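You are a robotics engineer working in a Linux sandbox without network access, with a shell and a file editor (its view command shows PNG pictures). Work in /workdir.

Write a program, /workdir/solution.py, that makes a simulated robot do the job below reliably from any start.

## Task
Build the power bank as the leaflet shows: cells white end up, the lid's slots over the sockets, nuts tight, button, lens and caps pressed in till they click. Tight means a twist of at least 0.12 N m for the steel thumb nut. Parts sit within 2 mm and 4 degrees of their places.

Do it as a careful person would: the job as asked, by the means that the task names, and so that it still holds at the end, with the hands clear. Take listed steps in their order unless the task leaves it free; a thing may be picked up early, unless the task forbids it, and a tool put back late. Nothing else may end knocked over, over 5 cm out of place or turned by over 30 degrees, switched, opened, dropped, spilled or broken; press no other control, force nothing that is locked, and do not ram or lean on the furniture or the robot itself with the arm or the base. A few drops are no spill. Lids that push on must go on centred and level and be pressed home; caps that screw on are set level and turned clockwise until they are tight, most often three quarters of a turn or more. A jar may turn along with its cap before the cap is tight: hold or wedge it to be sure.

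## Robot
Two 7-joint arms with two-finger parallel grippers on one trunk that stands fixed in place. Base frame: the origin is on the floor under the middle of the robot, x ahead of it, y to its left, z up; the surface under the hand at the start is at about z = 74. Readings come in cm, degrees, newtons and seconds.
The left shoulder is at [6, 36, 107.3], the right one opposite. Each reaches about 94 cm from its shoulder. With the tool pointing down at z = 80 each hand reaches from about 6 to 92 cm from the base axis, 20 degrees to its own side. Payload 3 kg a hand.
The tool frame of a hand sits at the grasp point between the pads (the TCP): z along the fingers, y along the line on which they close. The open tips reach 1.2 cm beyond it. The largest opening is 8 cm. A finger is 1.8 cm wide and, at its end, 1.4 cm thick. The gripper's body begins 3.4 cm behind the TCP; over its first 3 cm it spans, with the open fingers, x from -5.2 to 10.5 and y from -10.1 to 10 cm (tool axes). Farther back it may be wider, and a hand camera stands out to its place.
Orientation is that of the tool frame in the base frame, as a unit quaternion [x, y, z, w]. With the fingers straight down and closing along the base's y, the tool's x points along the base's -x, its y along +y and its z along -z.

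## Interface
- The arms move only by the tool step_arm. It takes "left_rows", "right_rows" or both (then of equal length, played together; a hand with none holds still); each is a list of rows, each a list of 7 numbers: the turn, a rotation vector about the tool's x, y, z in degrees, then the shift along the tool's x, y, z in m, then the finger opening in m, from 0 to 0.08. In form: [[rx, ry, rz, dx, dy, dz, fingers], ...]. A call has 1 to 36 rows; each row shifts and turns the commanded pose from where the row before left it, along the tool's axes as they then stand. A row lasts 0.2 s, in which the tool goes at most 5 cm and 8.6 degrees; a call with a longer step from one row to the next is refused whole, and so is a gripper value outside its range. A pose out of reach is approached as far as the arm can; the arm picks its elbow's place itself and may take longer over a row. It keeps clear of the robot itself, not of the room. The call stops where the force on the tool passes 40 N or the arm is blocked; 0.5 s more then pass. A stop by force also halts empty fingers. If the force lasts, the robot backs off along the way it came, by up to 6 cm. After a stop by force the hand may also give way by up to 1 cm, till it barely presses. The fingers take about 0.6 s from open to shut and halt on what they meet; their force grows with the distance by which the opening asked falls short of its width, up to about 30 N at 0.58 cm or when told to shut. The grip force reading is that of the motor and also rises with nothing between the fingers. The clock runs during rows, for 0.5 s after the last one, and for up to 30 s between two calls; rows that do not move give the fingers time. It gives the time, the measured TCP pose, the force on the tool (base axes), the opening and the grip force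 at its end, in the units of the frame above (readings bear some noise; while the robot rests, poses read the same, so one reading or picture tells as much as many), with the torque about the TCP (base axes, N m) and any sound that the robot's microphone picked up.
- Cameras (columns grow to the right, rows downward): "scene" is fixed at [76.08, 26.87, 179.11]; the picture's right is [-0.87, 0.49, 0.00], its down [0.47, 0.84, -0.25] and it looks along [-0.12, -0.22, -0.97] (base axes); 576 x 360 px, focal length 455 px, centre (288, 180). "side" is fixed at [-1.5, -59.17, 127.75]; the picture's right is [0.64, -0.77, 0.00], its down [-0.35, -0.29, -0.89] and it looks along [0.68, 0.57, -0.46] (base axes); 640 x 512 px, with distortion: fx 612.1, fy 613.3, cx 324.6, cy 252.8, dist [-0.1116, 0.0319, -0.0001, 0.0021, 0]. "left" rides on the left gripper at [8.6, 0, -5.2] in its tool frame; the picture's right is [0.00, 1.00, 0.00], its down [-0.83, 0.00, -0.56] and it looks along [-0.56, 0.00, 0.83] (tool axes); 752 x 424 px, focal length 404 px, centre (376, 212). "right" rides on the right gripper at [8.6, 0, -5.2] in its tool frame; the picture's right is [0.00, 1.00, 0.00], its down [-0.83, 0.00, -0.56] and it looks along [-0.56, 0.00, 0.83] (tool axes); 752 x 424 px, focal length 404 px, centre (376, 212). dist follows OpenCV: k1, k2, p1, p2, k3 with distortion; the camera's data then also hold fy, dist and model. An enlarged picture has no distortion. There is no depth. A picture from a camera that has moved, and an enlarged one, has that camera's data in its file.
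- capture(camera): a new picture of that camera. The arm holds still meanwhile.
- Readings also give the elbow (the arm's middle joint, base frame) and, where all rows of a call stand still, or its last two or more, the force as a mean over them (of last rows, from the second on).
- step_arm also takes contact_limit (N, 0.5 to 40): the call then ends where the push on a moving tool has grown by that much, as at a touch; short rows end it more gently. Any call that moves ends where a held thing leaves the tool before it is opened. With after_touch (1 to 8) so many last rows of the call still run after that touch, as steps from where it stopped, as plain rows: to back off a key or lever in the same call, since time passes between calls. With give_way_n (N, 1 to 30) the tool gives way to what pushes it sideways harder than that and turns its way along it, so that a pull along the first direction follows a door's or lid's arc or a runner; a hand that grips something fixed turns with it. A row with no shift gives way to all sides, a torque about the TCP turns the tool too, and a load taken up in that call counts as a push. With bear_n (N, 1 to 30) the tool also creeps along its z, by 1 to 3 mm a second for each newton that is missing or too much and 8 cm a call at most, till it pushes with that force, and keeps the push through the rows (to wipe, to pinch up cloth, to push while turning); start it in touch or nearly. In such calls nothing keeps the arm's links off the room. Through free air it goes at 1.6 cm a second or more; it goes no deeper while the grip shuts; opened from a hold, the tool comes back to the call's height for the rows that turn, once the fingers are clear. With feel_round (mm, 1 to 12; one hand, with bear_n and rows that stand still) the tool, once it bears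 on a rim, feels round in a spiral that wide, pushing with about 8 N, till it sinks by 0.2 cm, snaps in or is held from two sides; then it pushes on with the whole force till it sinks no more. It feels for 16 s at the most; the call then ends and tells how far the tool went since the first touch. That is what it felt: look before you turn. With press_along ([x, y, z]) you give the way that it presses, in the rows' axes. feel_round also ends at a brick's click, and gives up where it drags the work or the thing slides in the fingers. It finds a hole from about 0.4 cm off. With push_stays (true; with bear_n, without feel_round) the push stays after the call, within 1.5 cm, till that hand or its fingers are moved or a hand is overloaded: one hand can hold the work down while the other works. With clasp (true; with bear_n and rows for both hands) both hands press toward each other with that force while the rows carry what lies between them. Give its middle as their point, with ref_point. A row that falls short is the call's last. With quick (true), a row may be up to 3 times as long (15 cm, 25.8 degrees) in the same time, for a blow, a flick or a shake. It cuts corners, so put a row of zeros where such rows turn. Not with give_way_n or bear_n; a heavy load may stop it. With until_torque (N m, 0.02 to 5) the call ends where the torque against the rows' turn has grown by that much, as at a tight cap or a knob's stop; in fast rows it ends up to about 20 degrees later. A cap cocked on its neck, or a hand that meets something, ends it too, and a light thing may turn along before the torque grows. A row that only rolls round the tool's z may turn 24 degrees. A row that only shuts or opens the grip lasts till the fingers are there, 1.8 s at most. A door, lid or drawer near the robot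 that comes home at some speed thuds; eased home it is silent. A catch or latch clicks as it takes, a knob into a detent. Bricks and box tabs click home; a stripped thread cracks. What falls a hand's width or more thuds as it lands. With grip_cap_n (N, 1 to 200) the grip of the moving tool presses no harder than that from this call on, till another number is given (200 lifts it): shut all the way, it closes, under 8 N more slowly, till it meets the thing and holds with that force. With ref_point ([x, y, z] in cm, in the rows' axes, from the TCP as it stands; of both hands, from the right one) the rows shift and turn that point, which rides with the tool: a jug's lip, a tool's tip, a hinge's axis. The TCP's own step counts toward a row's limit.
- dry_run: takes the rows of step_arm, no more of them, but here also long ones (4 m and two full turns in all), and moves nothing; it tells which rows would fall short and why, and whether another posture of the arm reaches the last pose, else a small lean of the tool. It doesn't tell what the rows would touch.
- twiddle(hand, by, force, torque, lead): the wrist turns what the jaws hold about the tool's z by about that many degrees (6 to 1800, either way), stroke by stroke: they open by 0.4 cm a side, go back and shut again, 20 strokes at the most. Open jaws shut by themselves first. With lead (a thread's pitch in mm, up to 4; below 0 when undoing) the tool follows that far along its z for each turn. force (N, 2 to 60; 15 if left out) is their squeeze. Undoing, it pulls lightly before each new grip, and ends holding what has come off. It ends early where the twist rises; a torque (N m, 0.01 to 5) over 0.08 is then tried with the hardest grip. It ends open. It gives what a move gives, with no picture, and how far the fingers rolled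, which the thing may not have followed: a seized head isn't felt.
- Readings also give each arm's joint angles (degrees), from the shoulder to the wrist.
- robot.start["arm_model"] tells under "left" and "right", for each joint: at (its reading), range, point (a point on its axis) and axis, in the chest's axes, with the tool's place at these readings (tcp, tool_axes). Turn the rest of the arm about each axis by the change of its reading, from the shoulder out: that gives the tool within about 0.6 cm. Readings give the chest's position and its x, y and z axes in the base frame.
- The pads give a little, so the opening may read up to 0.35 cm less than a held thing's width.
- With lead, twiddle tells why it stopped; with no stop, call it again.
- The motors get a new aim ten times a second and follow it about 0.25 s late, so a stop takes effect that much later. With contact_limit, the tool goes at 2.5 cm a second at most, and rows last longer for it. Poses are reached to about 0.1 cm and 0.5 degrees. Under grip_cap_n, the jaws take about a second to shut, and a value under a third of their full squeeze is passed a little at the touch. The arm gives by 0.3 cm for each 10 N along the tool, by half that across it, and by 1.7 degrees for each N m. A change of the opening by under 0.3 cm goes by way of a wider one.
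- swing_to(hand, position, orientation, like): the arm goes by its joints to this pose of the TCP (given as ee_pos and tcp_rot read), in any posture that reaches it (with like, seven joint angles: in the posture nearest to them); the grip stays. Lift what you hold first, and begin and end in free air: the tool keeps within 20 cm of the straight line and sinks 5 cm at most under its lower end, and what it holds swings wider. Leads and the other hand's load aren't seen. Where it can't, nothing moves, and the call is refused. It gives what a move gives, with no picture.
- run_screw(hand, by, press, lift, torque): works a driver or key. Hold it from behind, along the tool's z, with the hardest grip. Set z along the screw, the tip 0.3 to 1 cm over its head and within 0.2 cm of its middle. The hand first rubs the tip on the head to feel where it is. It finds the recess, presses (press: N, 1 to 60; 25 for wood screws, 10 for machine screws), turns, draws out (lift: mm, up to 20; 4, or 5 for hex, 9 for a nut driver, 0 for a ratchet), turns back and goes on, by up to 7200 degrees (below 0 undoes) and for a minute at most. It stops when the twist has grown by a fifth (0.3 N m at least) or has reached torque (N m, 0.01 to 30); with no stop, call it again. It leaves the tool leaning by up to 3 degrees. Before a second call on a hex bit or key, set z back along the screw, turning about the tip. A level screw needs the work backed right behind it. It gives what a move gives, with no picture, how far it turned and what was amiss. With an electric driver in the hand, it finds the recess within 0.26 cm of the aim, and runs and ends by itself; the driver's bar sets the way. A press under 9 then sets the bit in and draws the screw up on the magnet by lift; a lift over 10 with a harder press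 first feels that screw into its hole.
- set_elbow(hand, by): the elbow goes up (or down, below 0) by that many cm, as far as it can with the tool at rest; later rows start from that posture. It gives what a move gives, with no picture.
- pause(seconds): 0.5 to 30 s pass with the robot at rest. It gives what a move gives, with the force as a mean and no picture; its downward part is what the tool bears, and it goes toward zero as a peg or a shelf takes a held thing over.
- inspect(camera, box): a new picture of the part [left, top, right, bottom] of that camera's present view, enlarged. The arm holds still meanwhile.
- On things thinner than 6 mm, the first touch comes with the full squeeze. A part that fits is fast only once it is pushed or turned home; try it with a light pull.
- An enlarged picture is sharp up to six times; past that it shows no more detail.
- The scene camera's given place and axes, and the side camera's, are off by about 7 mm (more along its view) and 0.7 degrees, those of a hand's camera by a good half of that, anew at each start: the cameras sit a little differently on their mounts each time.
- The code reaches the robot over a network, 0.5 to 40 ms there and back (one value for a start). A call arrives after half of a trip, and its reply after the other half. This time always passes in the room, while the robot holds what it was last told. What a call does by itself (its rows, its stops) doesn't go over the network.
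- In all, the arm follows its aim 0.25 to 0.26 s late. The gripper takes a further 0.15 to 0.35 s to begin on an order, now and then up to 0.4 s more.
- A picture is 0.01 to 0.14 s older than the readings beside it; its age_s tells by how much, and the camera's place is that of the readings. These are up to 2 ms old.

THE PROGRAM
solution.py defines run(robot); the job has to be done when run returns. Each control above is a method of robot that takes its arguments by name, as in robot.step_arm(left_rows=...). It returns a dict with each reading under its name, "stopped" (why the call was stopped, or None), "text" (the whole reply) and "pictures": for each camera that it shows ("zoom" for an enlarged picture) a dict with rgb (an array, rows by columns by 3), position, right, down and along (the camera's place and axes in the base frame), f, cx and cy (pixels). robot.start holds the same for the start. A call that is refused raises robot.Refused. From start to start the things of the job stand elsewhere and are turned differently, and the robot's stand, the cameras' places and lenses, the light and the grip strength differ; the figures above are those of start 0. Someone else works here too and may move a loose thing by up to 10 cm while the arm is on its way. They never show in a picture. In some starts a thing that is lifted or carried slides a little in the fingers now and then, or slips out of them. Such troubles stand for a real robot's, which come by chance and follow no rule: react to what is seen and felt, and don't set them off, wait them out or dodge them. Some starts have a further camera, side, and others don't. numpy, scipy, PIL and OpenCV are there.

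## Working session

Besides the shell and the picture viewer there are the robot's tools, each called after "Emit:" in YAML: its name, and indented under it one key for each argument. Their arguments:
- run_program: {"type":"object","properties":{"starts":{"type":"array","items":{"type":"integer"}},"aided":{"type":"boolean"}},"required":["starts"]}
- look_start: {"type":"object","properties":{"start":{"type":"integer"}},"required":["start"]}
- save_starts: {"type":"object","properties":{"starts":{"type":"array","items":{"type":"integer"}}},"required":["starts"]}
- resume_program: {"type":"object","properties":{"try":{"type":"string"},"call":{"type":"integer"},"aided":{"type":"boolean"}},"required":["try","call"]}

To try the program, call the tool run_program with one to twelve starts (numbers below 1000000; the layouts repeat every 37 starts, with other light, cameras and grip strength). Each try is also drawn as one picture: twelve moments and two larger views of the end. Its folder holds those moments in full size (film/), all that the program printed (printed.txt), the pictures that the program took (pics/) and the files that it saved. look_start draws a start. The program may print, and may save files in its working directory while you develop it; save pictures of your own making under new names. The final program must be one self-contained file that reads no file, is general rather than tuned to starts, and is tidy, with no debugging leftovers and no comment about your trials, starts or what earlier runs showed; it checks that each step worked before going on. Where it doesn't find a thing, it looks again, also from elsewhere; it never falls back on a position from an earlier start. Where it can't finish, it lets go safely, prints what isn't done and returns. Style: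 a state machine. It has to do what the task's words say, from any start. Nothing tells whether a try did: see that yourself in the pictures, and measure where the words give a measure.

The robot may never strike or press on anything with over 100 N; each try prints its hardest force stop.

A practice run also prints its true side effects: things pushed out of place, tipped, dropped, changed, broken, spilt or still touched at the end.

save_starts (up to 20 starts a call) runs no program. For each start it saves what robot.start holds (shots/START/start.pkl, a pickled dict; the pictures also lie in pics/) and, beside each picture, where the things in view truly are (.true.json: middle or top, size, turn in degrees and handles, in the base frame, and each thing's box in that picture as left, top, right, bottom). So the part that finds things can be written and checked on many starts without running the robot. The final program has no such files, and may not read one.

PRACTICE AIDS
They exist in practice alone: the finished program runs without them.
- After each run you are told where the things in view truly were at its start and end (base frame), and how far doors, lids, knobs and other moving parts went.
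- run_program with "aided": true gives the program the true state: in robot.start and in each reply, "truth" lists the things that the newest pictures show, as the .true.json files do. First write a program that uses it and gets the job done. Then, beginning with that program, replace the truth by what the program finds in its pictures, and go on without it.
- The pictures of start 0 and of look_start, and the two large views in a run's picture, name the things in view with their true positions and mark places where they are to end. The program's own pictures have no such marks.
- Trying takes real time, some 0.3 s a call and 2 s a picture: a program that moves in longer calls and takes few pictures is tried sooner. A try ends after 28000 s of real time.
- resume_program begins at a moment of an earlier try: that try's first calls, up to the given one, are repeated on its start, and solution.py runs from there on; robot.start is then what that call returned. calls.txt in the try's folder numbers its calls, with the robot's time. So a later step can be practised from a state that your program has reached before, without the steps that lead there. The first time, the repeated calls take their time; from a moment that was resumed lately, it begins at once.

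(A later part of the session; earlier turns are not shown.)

Emit:
run_program:
  starts: [353,354,355,356,357,358,359,360,361,362,363,364]
  aided: true

```text
start 353: the program ran to its end; ended at 1852 s after 944 calls; force stops 0; side effects: none; picture: runs/055_start353/film.png
truly, at the start (base frame, cm): lithium cell middle [60.0, 23.8, 77.2], turned -166.0 degrees; lithium cell middle [65.6, 15.2, 77.6], turned -43.0 degrees; lithium cell middle [55.0, 6.6, 77.2], turned 46.0 degrees; lithium cell middle [65.6, 6.4, 77.6], turned 51.0 degrees; lithium cell middle [55.0, 25.0, 77.2], turned 76.0 degrees; lithium cell middle [82.9, 17.3, 77.2], turned -132.0 degrees; lithium cell middle [70.4, 10.8, 77.6], turned -168.0 degrees; lithium cell middle [70.4, 6.4, 77.6], turned -121.0 degrees; upright charging board middle [85.6, -29.5, 77.4], turned -96.0 degrees; contact bar middle [68.6, -19.4, 74.4], turned 8.0 degrees; contact bar middle [56.7, -40.4, 74.4], turned -131.0 degrees; socket board middle [77.0, -28.6, 76.7], turned -96.0 degrees; aluminium sleeve middle [82.7, 7.0, 77.9], turned 62.0 degrees; power bank lid middle [82.4, -43.3, 76.5], turned -96.0 degrees; steel thumb nut middle [75.9, -54.1, 74.9], turned 39.0 degrees; steel thumb nut middle [71.8, -50.1, 74.8], turned -36.0 degrees
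truly, at the end (base frame, cm): lithium cell middle [75.7, -11.0, 78.3], turned -122.0 degrees; lithium cell middle [72.4, -13.1, 78.3], turned -132.0 degrees; lithium cell middle [75.6, -6.8, 78.3], turned -44.0 degrees; lithium cell middle [75.6, -8.9, 78.3], turned 81.0 degrees; lithium cell middle [75.6, -13.1, 78.3], turned 31.0 degrees; lithium cell middle [72.4, -11.0, 78.3], turned 150.0 degrees; lithium cell middle [72.3, -8.9, 78.3], turned -168.0 degrees; lithium cell middle [72.3, -6.8, 78.3], turned 179.0 degrees; upright charging board middle [74.0, -10.0, 78.1], turned -90.0 degrees; contact bar middle [72.3, -10.0, 81.4], turned 90.0 degrees; contact bar middle [75.6, -10.0, 81.4], turned -90.0 degrees; socket board middle [74.0, -10.0, 82.4], turned -90.0 degrees; aluminium sleeve middle [74.0, -9.9, 79.0], turned 90.0 degrees; power bank lid middle [74.0, -10.0, 83.2], turned -90.0 degrees; steel thumb nut middle [74.0, -13.8, 84.2], turned 65.0 degrees; steel thumb nut middle [74.0, -6.2, 84.2], turned 87.0 degrees
The power bank is built.
judge
1852s calls 943 cpu 336 MB 367

start 354: the program ran to its end; ended at 2236 s after 1196 calls; force stops 0; side effects: none; picture: runs/055_start354/film.png
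truly, at the start (base frame, cm): lithium cell middle [82.5, 27.6, 77.2], turned 16.0 degrees; lithium cell middle [55.0, 10.8, 77.2], turned -149.0 degrees; lithium cell middle [71.9, 10.2, 77.6], turned 17.0 degrees; lithium cell middle [64.1, 3.9, 77.2], turned -100.0 degrees; lithium cell middle [89.8, 8.0, 77.2], turned -69.0 degrees; lithium cell middle [75.6, 15.6, 77.6], turned 158.0 degrees; lithium cell middle [76.6, 11.3, 77.6], turned -155.0 degrees; lithium cell middle [90.7, -11.9, 77.2], turned 59.0 degrees; upright charging board middle [86.2, -27.0, 77.4], turned -90.0 degrees; contact bar middle [57.4, -31.0, 74.4], turned -162.0 degrees; contact bar middle [53.3, -13.9, 74.4], turned -7.0 degrees; socket board middle [77.5, -27.0, 76.7], turned -90.0 degrees; aluminium sleeve middle [64.7, -13.9, 77.9], turned 84.0 degrees; power bank lid middle [84.5, -41.0, 76.5], turned -90.0 degrees; steel thumb nut middle [84.5, -32.4, 76.0], turned 176.0 degrees; steel thumb nut middle [81.3, -53.7, 74.6], turned 165.0 degrees
truly, at the end (base frame, cm): lithium cell middle [80.6, -11.0, 78.3], turned -17.0 degrees; lithium cell middle [80.6, -6.8, 78.3], turned 106.0 degrees; lithium cell middle [80.6, -8.9, 78.3], turned 64.0 degrees; lithium cell middle [80.6, -13.1, 78.3], turned -129.0 degrees; lithium cell middle [77.3, -11.0, 78.3], turned -13.0 degrees; lithium cell middle [77.3, -6.9, 78.3], turned -143.0 degrees; lithium cell middle [77.3, -13.1, 78.3], turned 177.0 degrees; lithium cell middle [77.3, -8.9, 78.3], turned -79.0 degrees; upright charging board middle [78.9, -10.0, 78.1], turned -90.0 degrees; contact bar middle [80.6, -9.9, 81.4], turned -90.0 degrees; contact bar middle [77.3, -10.0, 81.4], turned -90.0 degrees; socket board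 middle [79.0, -10.0, 82.4], turned -90.0 degrees; aluminium sleeve middle [79.0, -9.9, 79.0], turned 90.0 degrees; power bank lid middle [78.9, -10.0, 83.2], turned -90.0 degrees; steel thumb nut middle [79.0, -13.8, 84.2], turned -164.0 degrees; steel thumb nut middle [79.0, -6.2, 84.2], turned 157.0 degrees
The power bank is built.
judge cel!-1,-1,0t180
2236s calls 1195 cpu 462 MB 420; #290 the sleeve didn't come along: stopped in row 2 (right hand): the held thing; #566 the cell didn't come along: stopped in row 2 (left hand): the held thing le; #647 the cell didn't come along: stopped in row 2 (right hand): the held thing l; #848 the socket board lies otherwise than it was thought to; #891 the lid lies otherwise than it was thought to; #944 the nut lies otherwise than it was thought to; #1044 the lens lies otherwise than it was thought to; #1104 the right hand was stopped on its way: stopped in row 27 (right hand): the

start 355: the program ran to its end; ended at 1527 s after 812 calls; force stops 0; side effects: none; picture: runs/055_start355/film.png
truly, at the start (base frame, cm): lithium cell middle [50.8, 16.7, 77.2], turned 123.0 degrees; lithium cell middle [52.5, 10.9, 77.2], turned -70.0 degrees; lithium cell middle [60.6, 5.8, 77.6], turned 4.0 degrees; lithium cell middle [60.6, 1.4, 77.6], turned 51.0 degrees; lithium cell middle [79.7, 19.4, 77.2], turned -164.0 degrees; lithium cell middle [76.8, 9.6, 77.2], turned -16.0 degrees; lithium cell middle [65.4, 5.8, 77.6], turned -168.0 degrees; lithium cell middle [77.1, -13.4, 77.2], turned -2.0 degrees; upright charging board middle [76.2, -32.0, 77.4], turned -90.0 degrees; contact bar middle [82.8, -54.6, 74.4], turned 107.0 degrees; contact bar middle [54.8, -25.7, 75.4], turned -60.0 degrees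; socket board middle [67.5, -32.0, 76.7], turned -90.0 degrees; aluminium sleeve middle [57.0, -14.6, 77.9], turned 171.0 degrees; power bank lid middle [74.5, -46.0, 76.5], turned -90.0 degrees; steel thumb nut middle [56.1, -6.6, 74.6], turned -55.0 degrees; steel thumb nut middle [45.6, -32.0, 74.6], turned 107.0 degrees
truly, at the end (base frame, cm): lithium cell middle [70.7, -18.1, 78.3], turned 62.0 degrees; lithium cell middle [70.7, -11.8, 78.3], turned -160.0 degrees; lithium cell middle [67.4, -18.1, 78.3], turned -71.0 degrees; lithium cell middle [70.7, -16.0, 78.3], turned 65.0 degrees; lithium cell middle [67.4, -14.0, 78.3], turned 166.0 degrees; lithium cell middle [67.4, -16.0, 78.3], turned -46.0 degrees; lithium cell middle [67.4, -11.9, 78.3], turned 147.0 degrees; lithium cell middle [70.7, -13.9, 78.3], turned 42.0 degrees; upright charging board middle [69.1, -14.9, 78.1], turned -90.0 degrees; contact bar middle [70.7, -15.0, 81.4], turned 90.0 degrees; contact bar middle [67.4, -15.0, 81.4], turned -89.0 degrees; socket board middle [69.0, -15.0, 82.4], turned -90.0 degrees; aluminium sleeve middle [69.0, -14.9, 79.0], turned -90.0 degrees; power bank lid middle [69.0, -15.0, 83.2], turned -89.0 degrees; steel thumb nut middle [69.0, -18.8, 84.2], turned -140.0 degrees; steel thumb nut middle [69.0, -11.2, 84.2], turned 85.0 degrees
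The power bank is built.
judge
1527s calls 811 cpu 229 MB 347

start 356: the program ran to its end; ended at 1811 s after 960 calls; force stops 0; side effects: none; picture: runs/055_start356/film.png
truly, at the start (base frame, cm): lithium cell middle [50.2, 13.9, 77.2], turned 84.0 degrees; lithium cell middle [60.4, 14.9, 77.6], turned -35.0 degrees; lithium cell middle [61.0, 10.5, 77.6], turned 12.0 degrees; lithium cell middle [62.8, 2.9, 77.2], turned 171.0 degrees; lithium cell middle [79.4, 7.8, 77.2], turned -19.0 degrees; lithium cell middle [65.2, 15.5, 77.6], turned 153.0 degrees; lithium cell middle [65.8, 11.2, 77.6], turned -160.0 degrees; lithium cell middle [62.1, -2.3, 77.2], turned -146.0 degrees; upright charging board middle [76.2, -32.0, 77.4], turned -90.0 degrees; contact bar middle [51.4, -19.7, 74.4], turned -119.0 degrees; contact bar middle [61.6, -57.6, 74.4], turned -172.0 degrees; socket board middle [67.5, -32.0, 76.7], turned -90.0 degrees; aluminium sleeve middle [41.1, -5.3, 77.9], turned 47.0 degrees; power bank lid middle [74.5, -46.0, 76.5], turned -90.0 degrees; steel thumb nut middle [72.0, -22.1, 74.9], turned 91.0 degrees; steel thumb nut middle [82.6, -34.3, 74.6], turned 51.0 degrees
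truly, at the end (base frame, cm): lithium cell middle [70.6, -18.1, 78.3], turned 21.0 degrees; lithium cell middle [67.4, -11.8, 78.3], turned -88.0 degrees; lithium cell middle [70.6, -16.0, 78.3], turned 34.0 degrees; lithium cell middle [70.6, -13.9, 78.3], turned -173.0 degrees; lithium cell middle [67.4, -16.0, 78.3], turned -55.0 degrees; lithium cell middle [67.4, -13.9, 78.3], turned 130.0 degrees; lithium cell middle [67.4, -18.1, 78.3], turned 117.0 degrees; lithium cell middle [70.7, -11.9, 78.3], turned 140.0 degrees; upright charging board middle [69.0, -15.0, 78.1], turned -90.0 degrees; contact bar middle [70.6, -15.0, 81.4], turned -90.0 degrees; contact bar middle [67.4, -15.0, 81.4], turned -90.0 degrees; socket board middle [69.0, -15.0, 82.4], turned -90.0 degrees; aluminium sleeve middle [69.1, -15.0, 79.0], turned 90.0 degrees; power bank lid middle [69.0, -15.0, 83.2], turned -90.0 degrees; steel thumb nut middle [69.0, -18.8, 84.2], turned 6.0 degrees; steel thumb nut middle [69.0, -11.2, 84.2], turned 61.0 degrees
The power bank is built.
judge
1811s calls 959 cpu 272 MB 368; #637 the right hand didn't get hold of the nut

start 357: the program ran to its end; ended at 1635 s after 787 calls; force stops 0; side effects: none; picture: runs/055_start357/film.png
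truly, at the start (base frame, cm): lithium cell middle [59.5, 22.0, 77.2], turned -22.0 degrees; lithium cell middle [48.3, 7.2, 77.2], turned 151.0 degrees; lithium cell middle [65.6, 10.8, 77.6], turned 4.0 degrees; lithium cell middle [59.0, 7.6, 77.2], turned -170.0 degrees; lithium cell middle [69.3, 25.5, 77.2], turned -122.0 degrees; lithium cell middle [70.4, 15.2, 77.6], turned 145.0 degrees; lithium cell middle [75.3, 7.1, 77.2], turned 32.0 degrees; lithium cell middle [88.2, -10.9, 77.2], turned 160.0 degrees; upright charging board middle [81.2, -27.0, 77.4], turned -90.0 degrees; contact bar middle [92.1, -39.7, 74.4], turned 148.0 degrees; contact bar middle [49.4, -38.0, 74.4], turned -169.0 degrees; socket board middle [72.5, -27.0, 76.7], turned -90.0 degrees; aluminium sleeve middle [83.8, 9.9, 77.9], turned 156.0 degrees; power bank lid middle [79.5, -41.0, 76.5], turned -90.0 degrees; steel thumb nut middle [65.4, -32.6, 76.0], turned -141.0 degrees; steel thumb nut middle [49.3, -27.0, 74.6], turned 112.0 degrees
truly, at the end (base frame, cm): lithium cell middle [75.7, -8.9, 78.3], turned -22.0 degrees; lithium cell middle [75.6, -6.9, 78.3], turned 48.0 degrees; lithium cell middle [75.7, -11.1, 78.3], turned 5.0 degrees; lithium cell middle [75.7, -13.2, 78.3], turned 129.0 degrees; lithium cell middle [72.3, -6.9, 78.3], turned 132.0 degrees; lithium cell middle [72.4, -9.0, 78.3], turned 146.0 degrees; lithium cell middle [72.4, -13.2, 78.3], turned 3.0 degrees; lithium cell middle [72.4, -11.1, 78.3], turned 79.0 degrees; upright charging board middle [74.0, -10.1, 78.1], turned -90.0 degrees; contact bar middle [72.4, -10.0, 81.4], turned 90.0 degrees; contact bar middle [75.6, -10.1, 81.4], turned -90.0 degrees; socket board middle [74.0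, -10.0, 82.4], turned -90.0 degrees; aluminium sleeve middle [74.0, -10.0, 79.0], turned 90.0 degrees; power bank lid middle [74.0, -10.0, 83.2], turned -90.0 degrees; steel thumb nut middle [74.0, -13.8, 84.2], turned -159.0 degrees; steel thumb nut middle [74.0, -6.2, 84.2], turned 94.0 degrees
The power bank is built.
judge
1635s calls 786 cpu 220 MB 361

start 358: the program ran to its end; ended at 1530 s after 787 calls; force stops 0; side effects: none; picture: runs/055_start358/film.png
truly, at the start (base frame, cm): lithium cell middle [54.2, 28.7, 77.2], turned -107.0 degrees; lithium cell middle [49.4, 13.2, 77.6], turned -44.0 degrees; lithium cell middle [49.3, 8.8, 77.6], turned 3.0 degrees; lithium cell middle [62.2, 1.4, 77.2], turned -99.0 degrees; lithium cell middle [62.0, 31.0, 77.2], turned 126.0 degrees; lithium cell middle [54.2, 13.1, 77.6], turned 144.0 degrees; lithium cell middle [68.1, 16.8, 77.2], turned 43.0 degrees; lithium cell middle [78.4, -7.5, 77.2], turned 179.0 degrees; upright charging board middle [76.2, -22.0, 77.4], turned -90.0 degrees; contact bar middle [52.7, -6.3, 74.4], turned 82.0 degrees; contact bar middle [60.7, -55.2, 74.4], turned -16.0 degrees; socket board middle [67.5, -22.0, 76.7], turned -90.0 degrees; aluminium sleeve middle [75.5, 12.7, 77.9], turned 98.0 degrees; power bank lid middle [74.5, -36.0, 76.5], turned -90.0 degrees; steel thumb nut middle [62.0, -6.4, 74.6], turned -98.0 degrees; steel thumb nut middle [64.1, -49.0, 74.6], turned -41.0 degrees
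truly, at the end (base frame, cm): lithium cell middle [70.6, -6.1, 78.3], turned -138.0 degrees; lithium cell middle [67.4, -6.1, 78.3], turned -42.0 degrees; lithium cell middle [67.4, -8.2, 78.3], turned -86.0 degrees; lithium cell middle [70.6, -8.2, 78.3], turned -172.0 degrees; lithium cell middle [70.7, -4.0, 78.3], turned 78.0 degrees; lithium cell middle [67.4, -4.0, 78.3], turned 131.0 degrees; lithium cell middle [70.7, -1.9, 78.3], turned 56.0 degrees; lithium cell middle [67.4, -1.8, 78.3], turned 120.0 degrees; upright charging board middle [68.9, -5.0, 78.1], turned -90.0 degrees; contact bar middle [67.4, -5.0, 81.4], turned 89.0 degrees; contact bar middle [70.6, -5.1, 81.4], turned 90.0 degrees; socket board middle [69.0, -5.0, 82.4], turned -90.0 degrees; aluminium sleeve middle [69.0, -5.0, 79.0], turned 89.0 degrees; power bank lid middle [69.0, -5.1, 83.2], turned -91.0 degrees; steel thumb nut middle [69.0, -8.8, 84.2], turned -65.0 degrees; steel thumb nut middle [69.0, -1.2, 84.2], turned -33.0 degrees
The power bank is built.
judge
1530s calls 786 cpu 219 MB 362

start 359: the program ran to its end; ended at 1679 s after 924 calls; force stops 0; side effects: none; picture: runs/055_start359/film.png
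truly, at the start (base frame, cm): lithium cell middle [44.3, 17.3, 77.2], turned -80.0 degrees; lithium cell middle [48.1, 12.1, 77.2], turned -143.0 degrees; lithium cell middle [62.8, 19.7, 77.6], turned -2.0 degrees; lithium cell middle [54.4, 6.0, 77.2], turned -166.0 degrees; lithium cell middle [60.4, 34.3, 77.2], turned 16.0 degrees; lithium cell middle [68.0, 23.6, 77.6], turned 139.0 degrees; lithium cell middle [67.5, 19.2, 77.6], turned -174.0 degrees; lithium cell middle [58.1, -3.4, 77.2], turned 93.0 degrees; upright charging board middle [76.2, -22.0, 77.4], turned -90.0 degrees; contact bar middle [45.5, -30.8, 74.4], turned -144.0 degrees; contact bar middle [57.7, -19.5, 75.8], turned 117.0 degrees; socket board middle [67.5, -22.0, 76.7], turned -90.0 degrees; aluminium sleeve middle [78.5, 25.1, 77.9], turned -75.0 degrees; power bank lid middle [74.5, -36.0, 76.5], turned -90.0 degrees; steel thumb nut middle [63.1, -35.3, 76.0], turned 11.0 degrees; steel thumb nut middle [78.4, -5.8, 74.6], turned 148.0 degrees
truly, at the end (base frame, cm): lithium cell middle [70.6, -6.1, 78.3], turned -98.0 degrees; lithium cell middle [70.7, -1.9, 78.3], turned -98.0 degrees; lithium cell middle [67.3, -8.2, 78.3], turned 48.0 degrees; lithium cell middle [70.7, -4.0, 78.3], turned -167.0 degrees; lithium cell middle [67.4, -1.9, 78.3], turned 60.0 degrees; lithium cell middle [67.4, -3.9, 78.3], turned 115.0 degrees; lithium cell middle [67.4, -6.1, 78.3], turned 176.0 degrees; lithium cell middle [70.6, -8.2, 78.3], turned 47.0 degrees; upright charging board middle [69.1, -5.1, 78.1], turned -91.0 degrees; contact bar middle [70.6, -5.0, 81.4], turned -91.0 degrees; contact bar middle [67.4, -5.0, 81.4], turned 89.0 degrees; socket board middle [69.0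, -5.0, 82.4], turned -91.0 degrees; aluminium sleeve middle [69.0, -5.0, 79.0], turned -90.0 degrees; power bank lid middle [69.0, -5.0, 83.2], turned -90.0 degrees; steel thumb nut middle [69.0, -1.2, 84.2], turned 1.0 degrees; steel thumb nut middle [69.0, -8.8, 84.2], turned 32.0 degrees
The power bank is built.
judge
1679s calls 923 cpu 239 MB 377; #742 the right hand didn't get hold of the cap

start 360: the program ran to its end; ended at 1757 s after 939 calls; force stops 0; side effects: none; picture: runs/055_start360/film.png
truly, at the start (base frame, cm): lithium cell middle [61.4, 32.1, 77.2], turned -60.0 degrees; lithium cell middle [43.8, 10.2, 77.2], turned -136.0 degrees; lithium cell middle [54.0, 8.5, 77.2], turned -148.0 degrees; lithium cell middle [60.6, 11.4, 77.6], turned 51.0 degrees; lithium cell middle [70.7, 25.7, 77.2], turned 9.0 degrees; lithium cell middle [65.4, 20.2, 77.6], turned 145.0 degrees; lithium cell middle [76.2, 13.3, 77.2], turned 106.0 degrees; lithium cell middle [79.4, 8.9, 77.2], turned 130.0 degrees; upright charging board middle [76.2, -22.0, 77.4], turned -90.0 degrees; contact bar middle [54.2, -4.3, 74.4], turned -82.0 degrees; contact bar middle [48.6, -28.5, 74.4], turned 172.0 degrees; socket board middle [67.5, -22.0, 76.7], turned -90.0 degrees; aluminium sleeve middle [78.0, 31.1, 77.9], turned -84.0 degrees; power bank lid middle [74.5, -36.0, 76.5], turned -90.0 degrees; steel thumb nut middle [72.9, -28.8, 76.0], turned -78.0 degrees; steel thumb nut middle [79.7, -47.4, 74.6], turned -122.0 degrees
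truly, at the end (base frame, cm): lithium cell middle [70.7, -6.1, 78.3], turned -105.0 degrees; lithium cell middle [70.6, -8.2, 78.3], turned 164.0 degrees; lithium cell middle [70.7, -1.9, 78.3], turned -104.0 degrees; lithium cell middle [67.3, -8.2, 78.3], turned -36.0 degrees; lithium cell middle [67.4, -1.9, 78.3], turned 72.0 degrees; lithium cell middle [67.4, -3.9, 78.3], turned 128.0 degrees; lithium cell middle [70.7, -4.0, 78.3], turned 75.0 degrees; lithium cell middle [67.4, -6.0, 78.3], turned -101.0 degrees; upright charging board middle [68.9, -5.1, 78.1], turned -91.0 degrees; contact bar middle [70.6, -5.0, 81.4], turned -91.0 degrees; contact bar middle [67.4, -5.0, 81.4], turned -91.0 degrees; socket board middle [69.0, -5.0, 82.4], turned -91.0 degrees; aluminium sleeve middle [69.0, -5.0, 79.0], turned -91.0 degrees; power bank lid middle [69.0, -5.0, 83.2], turned -91.0 degrees; steel thumb nut middle [69.0, -1.2, 84.2], turned -83.0 degrees; steel thumb nut middle [69.0, -8.8, 84.2], turned -119.0 degrees
The power bank is built.
judge
1757s calls 938 cpu 262 MB 370; #378 the left hand was stopped on its way: stopped in row 12 (left hand): the he

start 361: the program ran to its end; ended at 1687 s after 909 calls; force stops 0; side effects: none; picture: runs/055_start361/film.png
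truly, at the start (base frame, cm): lithium cell middle [62.1, 23.0, 77.2], turned -171.0 degrees; lithium cell middle [46.1, 15.5, 77.6], turned -13.0 degrees; lithium cell middle [48.3, 11.7, 77.6], turned 34.0 degrees; lithium cell middle [51.2, -6.3, 77.2], turned 117.0 degrees; lithium cell middle [72.5, 23.7, 77.2], turned -7.0 degrees; lithium cell middle [50.3, 17.9, 77.6], turned 175.0 degrees; lithium cell middle [52.5, 14.1, 77.6], turned -138.0 degrees; lithium cell middle [57.7, -3.0, 77.2], turned 12.0 degrees; upright charging board middle [79.7, -22.1, 77.4], turned -88.0 degrees; contact bar middle [40.5, -29.6, 74.4], turned -105.0 degrees; contact bar middle [79.9, -7.5, 74.4], turned -64.0 degrees; socket board middle [71.1, -22.4, 76.7], turned -88.0 degrees; aluminium sleeve middle [70.6, 12.1, 77.9], turned 111.0 degrees; power bank lid middle [78.5, -36.2, 76.5], turned -88.0 degrees; steel thumb nut middle [61.6, 4.8, 74.6], turned -32.0 degrees; steel thumb nut middle [62.2, -8.4, 74.6], turned 30.0 degrees
truly, at the end (base frame, cm): lithium cell middle [70.6, -1.8, 78.3], turned -133.0 degrees; lithium cell middle [67.4, -3.9, 78.3], turned -8.0 degrees; lithium cell middle [67.4, -6.0, 78.3], turned 34.0 degrees; lithium cell middle [70.6, -3.9, 78.3], turned 131.0 degrees; lithium cell middle [70.6, -6.1, 78.3], turned -37.0 degrees; lithium cell middle [67.3, -8.1, 78.3], turned 85.0 degrees; lithium cell middle [67.3, -1.8, 78.3], turned 147.0 degrees; lithium cell middle [70.6, -8.1, 78.3], turned -33.0 degrees; upright charging board middle [69.0, -5.0, 78.1], turned -90.0 degrees; contact bar middle [67.4, -5.0, 81.4], turned -90.0 degrees; contact bar middle [70.6, -5.0, 81.4], turned -90.0 degrees; socket board middle [69.0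, -5.0, 82.4], turned -90.0 degrees; aluminium sleeve middle [69.0, -5.0, 79.0], turned 90.0 degrees; power bank lid middle [68.9, -5.0, 83.2], turned -90.0 degrees; steel thumb nut middle [69.0, -1.2, 84.2], turned -51.0 degrees; steel thumb nut middle [69.0, -8.8, 84.2], turned 68.0 degrees
The power bank is built.
judge
1687s calls 908 cpu 266 MB 366; #580 the left hand was stopped on its way: stopped in row 9 (left hand): the hel

start 362: the program ran to its end; ended at 1638 s after 834 calls; force stops 0; side effects: none; picture: runs/055_start362/film.png
truly, at the start (base frame, cm): lithium cell middle [46.6, 36.6, 77.2], turned 89.0 degrees; lithium cell middle [66.2, 28.5, 77.6], turned -52.0 degrees; lithium cell middle [65.5, 24.1, 77.6], turned -5.0 degrees; lithium cell middle [59.1, 17.7, 77.2], turned 138.0 degrees; lithium cell middle [59.4, 38.8, 77.2], turned 72.0 degrees; lithium cell middle [71.0, 27.7, 77.6], turned 136.0 degrees; lithium cell middle [70.3, 23.4, 77.6], turned -177.0 degrees; lithium cell middle [57.5, 1.6, 77.2], turned -111.0 degrees; upright charging board middle [76.2, -12.0, 77.4], turned -90.0 degrees; contact bar middle [46.5, -14.5, 74.4], turned 170.0 degrees; contact bar middle [59.0, -13.7, 75.8], turned 45.0 degrees; socket board middle [67.5, -12.0, 76.7], turned -90.0 degrees; aluminium sleeve middle [91.6, 30.9, 77.9], turned 157.0 degrees; power bank lid middle [74.5, -26.0, 76.5], turned -90.0 degrees; steel thumb nut middle [61.9, 4.0, 74.6], turned -132.0 degrees; steel thumb nut middle [46.0, -37.8, 74.6], turned 68.0 degrees
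truly, at the end (base frame, cm): lithium cell middle [70.7, 8.2, 78.3], turned 104.0 degrees; lithium cell middle [67.4, 1.8, 78.3], turned -13.0 degrees; lithium cell middle [67.3, 4.0, 78.3], turned -26.0 degrees; lithium cell middle [70.6, 6.1, 78.3], turned 109.0 degrees; lithium cell middle [70.6, 1.8, 78.3], turned -32.0 degrees; lithium cell middle [67.4, 8.2, 78.3], turned -169.0 degrees; lithium cell middle [67.4, 6.1, 78.3], turned 164.0 degrees; lithium cell middle [70.6, 4.0, 78.3], turned -141.0 degrees; upright charging board middle [69.0, 5.0, 78.1], turned -90.0 degrees; contact bar middle [67.4, 5.0, 81.4], turned -90.0 degrees; contact bar middle [70.6, 5.0, 81.4], turned 90.0 degrees; socket board middle [69.0, 5.0, 82.4], turned -90.0 degrees; aluminium sleeve middle [68.9, 5.0, 79.0], turned 90.0 degrees; power bank lid middle [69.0, 5.0, 83.2], turned -90.0 degrees; steel thumb nut middle [69.0, 1.2, 84.2], turned 113.0 degrees; steel thumb nut middle [69.0, 8.8, 84.2], turned 60.0 degrees
The power bank is built.
judge
1638s calls 833 cpu 226 MB 368

start 363: the program did not end by itself; ended at 831 s after 557 calls; force stops 0; side effects: pb lid is still touched; picture: runs/055_start363/film.png
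truly, at the start (base frame, cm): lithium cell middle [67.9, 45.6, 77.2], turned 110.0 degrees; lithium cell middle [60.6, 30.2, 77.6], turned -43.0 degrees; lithium cell middle [60.6, 25.8, 77.6], turned 4.0 degrees; lithium cell middle [53.0, 11.8, 77.2], turned -12.0 degrees; lithium cell middle [76.5, 31.7, 77.2], turned 88.0 degrees; lithium cell middle [65.4, 30.2, 77.6], turned 145.0 degrees; lithium cell middle [65.4, 25.8, 77.6], turned -168.0 degrees; lithium cell middle [64.2, 14.3, 77.2], turned -138.0 degrees; upright charging board middle [76.2, -12.0, 77.4], turned -90.0 degrees; contact bar middle [57.3, -16.6, 75.8], turned -156.0 degrees; contact bar middle [89.5, -18.9, 74.4], turned -130.0 degrees; socket board middle [67.5, -12.0, 76.7], turned -90.0 degrees; aluminium sleeve middle [79.7, 16.6, 77.9], turned -99.0 degrees; power bank lid middle [74.5, -26.0, 76.5], turned -90.0 degrees; steel thumb nut middle [60.1, -1.5, 74.6], turned -113.0 degrees; steel thumb nut middle [52.4, 3.0, 74.6], turned -126.0 degrees
truly, at the end (base frame, cm): lithium cell middle [70.7, 6.0, 78.3], turned 51.0 degrees; lithium cell middle [67.4, 6.0, 78.3], turned -72.0 degrees; lithium cell middle [67.4, 8.1, 78.3], turned 60.0 degrees; lithium cell middle [70.7, 8.1, 78.3], turned 33.0 degrees; lithium cell middle [70.7, 1.8, 78.3], turned -2.0 degrees; lithium cell middle [67.4, 1.8, 78.3], turned 175.0 degrees; lithium cell middle [67.4, 3.9, 78.3], turned 176.0 degrees; lithium cell middle [70.7, 3.9, 78.3], turned -168.0 degrees; upright charging board middle [69.0, 4.9, 78.1], turned -90.0 degrees; contact bar middle [70.7, 4.9, 81.4], turned -90.0 degrees; contact bar middle [67.4, 4.9, 81.4], turned -90.0 degrees; socket board middle [69.0, 5.0, 82.4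], turned -90.0 degrees; aluminium sleeve middle [69.1, 5.0, 79.0], turned -90.0 degrees; power bank lid middle [74.5, -26.0, 83.2], turned -90.0 degrees; steel thumb nut middle [60.1, -1.5, 74.6], turned -113.0 degrees; steel thumb nut middle [52.4, 3.0, 74.6], turned -126.0 degrees

start 364: the program ran to its end; ended at 1744 s after 943 calls; force stops 0; side effects: none; picture: runs/055_start364/film.png
truly, at the start (base frame, cm): lithium cell middle [51.2, 9.4, 77.2], turned -27.0 degrees; lithium cell middle [63.1, 19.7, 77.6], turned -35.0 degrees; lithium cell middle [63.7, 15.3, 77.6], turned 12.0 degrees; lithium cell middle [64.4, 11.0, 77.6], turned 59.0 degrees; lithium cell middle [70.4, 26.3, 77.2], turned -162.0 degrees; lithium cell middle [67.8, 20.4, 77.6], turned 153.0 degrees; lithium cell middle [68.5, 16.0, 77.6], turned -160.0 degrees; lithium cell middle [71.7, 1.3, 77.2], turned -132.0 degrees; upright charging board middle [76.2, -27.0, 77.4], turned -90.0 degrees; contact bar middle [59.4, -48.5, 75.7], turned 29.0 degrees; contact bar middle [79.6, -2.4, 74.4], turned 77.0 degrees; socket board middle [67.5, -27.0, 76.7], turned -90.0 degrees; aluminium sleeve middle [85.7, 18.1, 77.9], turned 137.0 degrees; power bank lid middle [74.5, -41.0, 76.5], turned -90.0 degrees; steel thumb nut middle [73.1, -29.6, 76.0], turned -71.0 degrees; steel thumb nut middle [54.5, -37.7, 74.9], turned -86.0 degrees
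truly, at the end (base frame, cm): lithium cell middle [70.6, -13.1, 78.3], turned -72.0 degrees; lithium cell middle [67.4, -11.1, 78.3], turned -43.0 degrees; lithium cell middle [70.6, -11.1, 78.3], turned 34.0 degrees; lithium cell middle [70.7, -9.0, 78.3], turned 66.0 degrees; lithium cell middle [67.4, -6.8, 78.3], turned -88.0 degrees; lithium cell middle [67.3, -13.1, 78.3], turned -169.0 degrees; lithium cell middle [67.4, -8.9, 78.3], turned -169.0 degrees; lithium cell middle [70.7, -6.9, 78.3], turned -87.0 degrees; upright charging board middle [69.1, -10.0, 78.1], turned -91.0 degrees; contact bar middle [67.4, -9.9, 81.4], turned 89.0 degrees; contact bar middle [70.6, -10.0, 81.4], turned 90.0 degrees; socket board middle [69.0, -10.0, 82.4], turned -91.0 degrees; aluminium sleeve middle [69.0, -10.0, 79.0], turned 90.0 degrees; power bank lid middle [69.0, -10.0, 83.2], turned -91.0 degrees; steel thumb nut middle [69.0, -6.2, 84.2], turned -77.0 degrees; steel thumb nut middle [69.0, -13.8, 84.2], turned -141.0 degrees
The power bank is built.
judge
1744s calls 942 cpu 283 MB 366
```

```bash
cd /workdir; nproc; free -m | head -2; ls -la --time-style=full-iso runs/055_start363 | cut -c24-; tail -4 runs/055_start363/log.txt | cut -c1-220; tail -4 runs/055_start363/calls.txt | cut -c1-250; cat runs/055_start363/printed.txt | head; for d in runs/055_*; do echo $d $(stat -c %y $d/out.pkl | cut -c12-19) $(stat -c %y $d/log.txt | cut -c12-19); done; dmesg 2>/dev/null | tail -5
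```

```text
2
               total        used        free      shared  buff/cache   available
Mem:            3987         430        3179          13         648        3556

ent     4096 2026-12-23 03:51:42.746097097 +0000 .
ent     4096 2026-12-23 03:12:10.873997056 +0000 ..
ent    11276 1970-01-01 00:00:00.000000000 +0000 calls.txt
ent     4096 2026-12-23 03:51:42.694097095 +0000 film
ent  1380051 1970-01-01 00:00:00.000000000 +0000 film.png
ent    62375 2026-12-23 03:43:23.570076043 +0000 log.txt
ent  5319734 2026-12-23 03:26:36.002033545 +0000 looks.pkl
ent 10190610 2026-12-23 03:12:53.481153936 +0000 out.pkl
ent  9813265 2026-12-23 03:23:31.545587635 +0000 out442.pkl
ent    12288 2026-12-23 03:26:01.266032080 +0000 pics
ent        0 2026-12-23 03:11:48.016556362 +0000 printed.txt
ent   155377 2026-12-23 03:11:47.606212099 +0000 solution.py
ent  1445659 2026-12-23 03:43:47.234077041 +0000 states.pkl
   #555 798s step R1 74.47,-26.07,3.46 err[-0.03 -0.05 -0.03] F[ 0.  -0.1 -0.1] w5.95 q3,49,6,91,-7,41,-78 {'grip_cap_n': 25.0} 
   #556 817s step R3 74.51,-26.08,4.69 err[ 0.01 -0.06  0.  ] F[0.6 0.2 0.4] w5.95 q3,48,6,91,-7,42,-78  
   #557 831s step R3 74.50,-26.07,10.13 err[ 0.   -0.05 -0.07] F[ 0.  -0.5 -0.8] w5.95 q3,42,7,92,-6,46,-78  
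== #557 831s cpu202 plan lid(13)
554 793.6 s step_arm
555 797.9 s step_arm
556 817.0 s step_arm
557 830.7 s step_arm
runs/055_start353 03:12:52 04:05:49
runs/055_start354 03:13:22 04:12:59
runs/055_start355 03:13:22 03:58:41
runs/055_start356 03:12:30 04:04:51
runs/055_start357 03:13:21 03:59:33
runs/055_start358 03:13:14 03:58:55
runs/055_start359 03:12:26 04:00:08
runs/055_start360 03:12:31 04:03:48
runs/055_start361 03:12:54 04:03:16
runs/055_start362 03:12:31 03:59:21
runs/055_start363 03:12:53 03:43:23
runs/055_start364 03:12:55 04:04:34
```

```bash
cd /workdir; P='route|look|SLID|!!|left the tool|in tool|identify|stock' W=210 dev/ev 055_start354 555 790 | cut -c1-230 | head -70
```

```text
 look#558 hover cell score 1.00 moved [0.05 -0.01 -0.02 -0.03 -0. 0.09]
 #566 961s step L2 89.62,8.02,10.16 err[0.01 -0.01 -0.04] F[1.2 -0.4 -0.2] w0.0  @row 2: the held thing left the tool
!! SETBACK the cell didn't come along: @row 2: the held thing left the tool
== #604 985s take_stock cell(6)
 stock cap+z@93.2,-48.4:0.97 cap+z@65.0,-11.7:0.96 cell+z@90.7,-11.9:0.92 lid+z@84.5,-41.0:0.91 cont+z@57.4,-31.0:0.87 nut+z@81.3,-53.7:0.79 char+z@86.2,-27.0:0.79 cont+z@53.2,-13.9:0.76 butt-z@61.7,-43.2:0.75 
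 identify 2 views cell@[85.7 6.4 74.9] s0.83 -> cell+y@[85.7 6.4 74.9] 0.97 col 0.72
 look#613 examine cell score 0.97 moved [0. 0.01 0.02 -0.04 0.1 -0.13]
 route ('cell', '+z', ([90.74, -11.94, 77.24])) pickRt32y-165o3.22^0.00c4.1 > put_downRt28y60o3.22^0.00c4.0 > pickRt0y60o3.22^0.00c0.8 > carryRt0y60o3.22^1.25c3.6
 look#621 hover cell score 1.00 moved [0.03 -0. -0.01 0.01 -0. -0.03]
 route ('cell', '+z', ([47. , -22. , 77.25])) put_downRt32y60o3.22^0.00c4.1 > pickRt0y60o3.22^0.00c0.8 > carryRt0y60o3.22^1.25c3.6
 look#633 hand cell score 0.99 moved [0.04 0.01 -0.01 -0.06 -0.27 0. ]
 route ('cell', '+z', ([47.03, -22. , 77.25])) pickRt0y60o3.22^0.00c0.8 > carryRt0y60o3.22^1.25c3.6
 look#641 hover cell score 1.00 moved [0.02 0.04 -0.02 -0.01 -0.03 0. ]
 #647 1065s step R2 46.98,-21.96,10.53 err[-0.07 0.01 0. ] F[0.1 0.4 0.1] w0.01  @row 2: the held thing left the tool
!! SETBACK the cell didn't come along: @row 2: the held thing left the tool
== #685 1088s take_stock cell(6)
 stock cap+z@93.2,-48.4:0.97 lid+z@84.5,-41.0:0.92 cont+z@57.4,-31.0:0.91 cap+z@65.0,-11.7:0.89 cont+z@53.2,-13.9:0.88 butt-z@61.7,-43.2:0.74 nut+z@81.3,-53.7:0.72 nut+z@84.5,-32.4:0.71 slee+z@49.1,-3.0:0.71 ce
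 route ('cell', '+z', ([47.05, -21.96, 77.22])) pickRt0y60o3.22^0.00c0.8 > carryRt0y60o3.22^1.25c3.6
 look#692 hover cell score 0.99 moved [-0. 0.03 -0.01 -0.01 0.01 0. ]
 route ('cell', '+z', ([77.35, -8.96, 78.34])) carryRt0y60o3.22^1.23c3.5
 look#703 hand cell score 0.99 moved [-0.05 -0. 0.01 -0.03 0.46 0. ]
 look#712 place cell score 0.99 moved [-0.06 -0.05 -0. -0.09 0.12 -0. ]
 route ('cell', '+y', ([85.72, 6.43, 74.88])) pickLt31y-161o3.22^0.00c3.9 > hand_overRt97y-14o3.02^0.00c7.3 > carryRt0y75o3.22^1.25c3.4
 look#720 hover cell score 0.86 moved [0.02 0. 0.01 -0.01 0.02 0.1 ]
 route ('cell', '+x~16', ([52. , -2. , 96.41])) hand_overRt97y-15o3.02^0.00c7.4 > carryRt0y75o3.22^1.25c3.4
 look#736 two cell score 0.73 moved [-0.02 -0.03 0. -0.05 -0.06 -0.07]
 as thought 0.71 True in tool [0.04 -0.01 0.02 0.09 0.05 0.02]
 route ('cell', '+z', ([77.35, -11.06, 78.34])) carryRt0y75o3.22^1.21c3.3
 look#750 hand cell score 0.76 moved [-0.03 -0.09 -0.02 -0.5 0.11 0.01]
 look#762 place cell score 0.73 moved [-0.03 -0.03 0.17 0.58 -0.1 0. ]
 route ('charging board', '+z', ([86.15, -27.03, 77.35])) pickRt6y90o1.55^0.00c2.4 > carryRt0y90o1.55^1.32c4.1
 look#765 hover charging board score 0.95 moved [0. -0.01 0. 0.01 0.03 0.06]
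 route ('charging board', '+z', ([79. , -10.01, 78.09])) carryRt1y90o1.55^1.34c4.2
 look#774 hand charging board score 0.83 moved [-0.01 -0.07 0.13 -0.05 -0.05 0.1 ]
 look#785 place charging board score 0.90 moved [-0.06 0. -0.03 -0.37 1.64 0.17]
 route ('contact bar', '+z', ([57.37, -31.03, 74.42])) pickRt0y18o3.60^0.00c0.5 > carryRt0y90o3.60^0.32c2.0
 look#790 hover contact bar score 0.99 moved [-0.02 0. -0.01 0.01 0. 0.02]
```

```bash
cd /workdir; python3 dev/lk.py 055_start354:613,720,736,750,762,712
```

```text
(no output)
```

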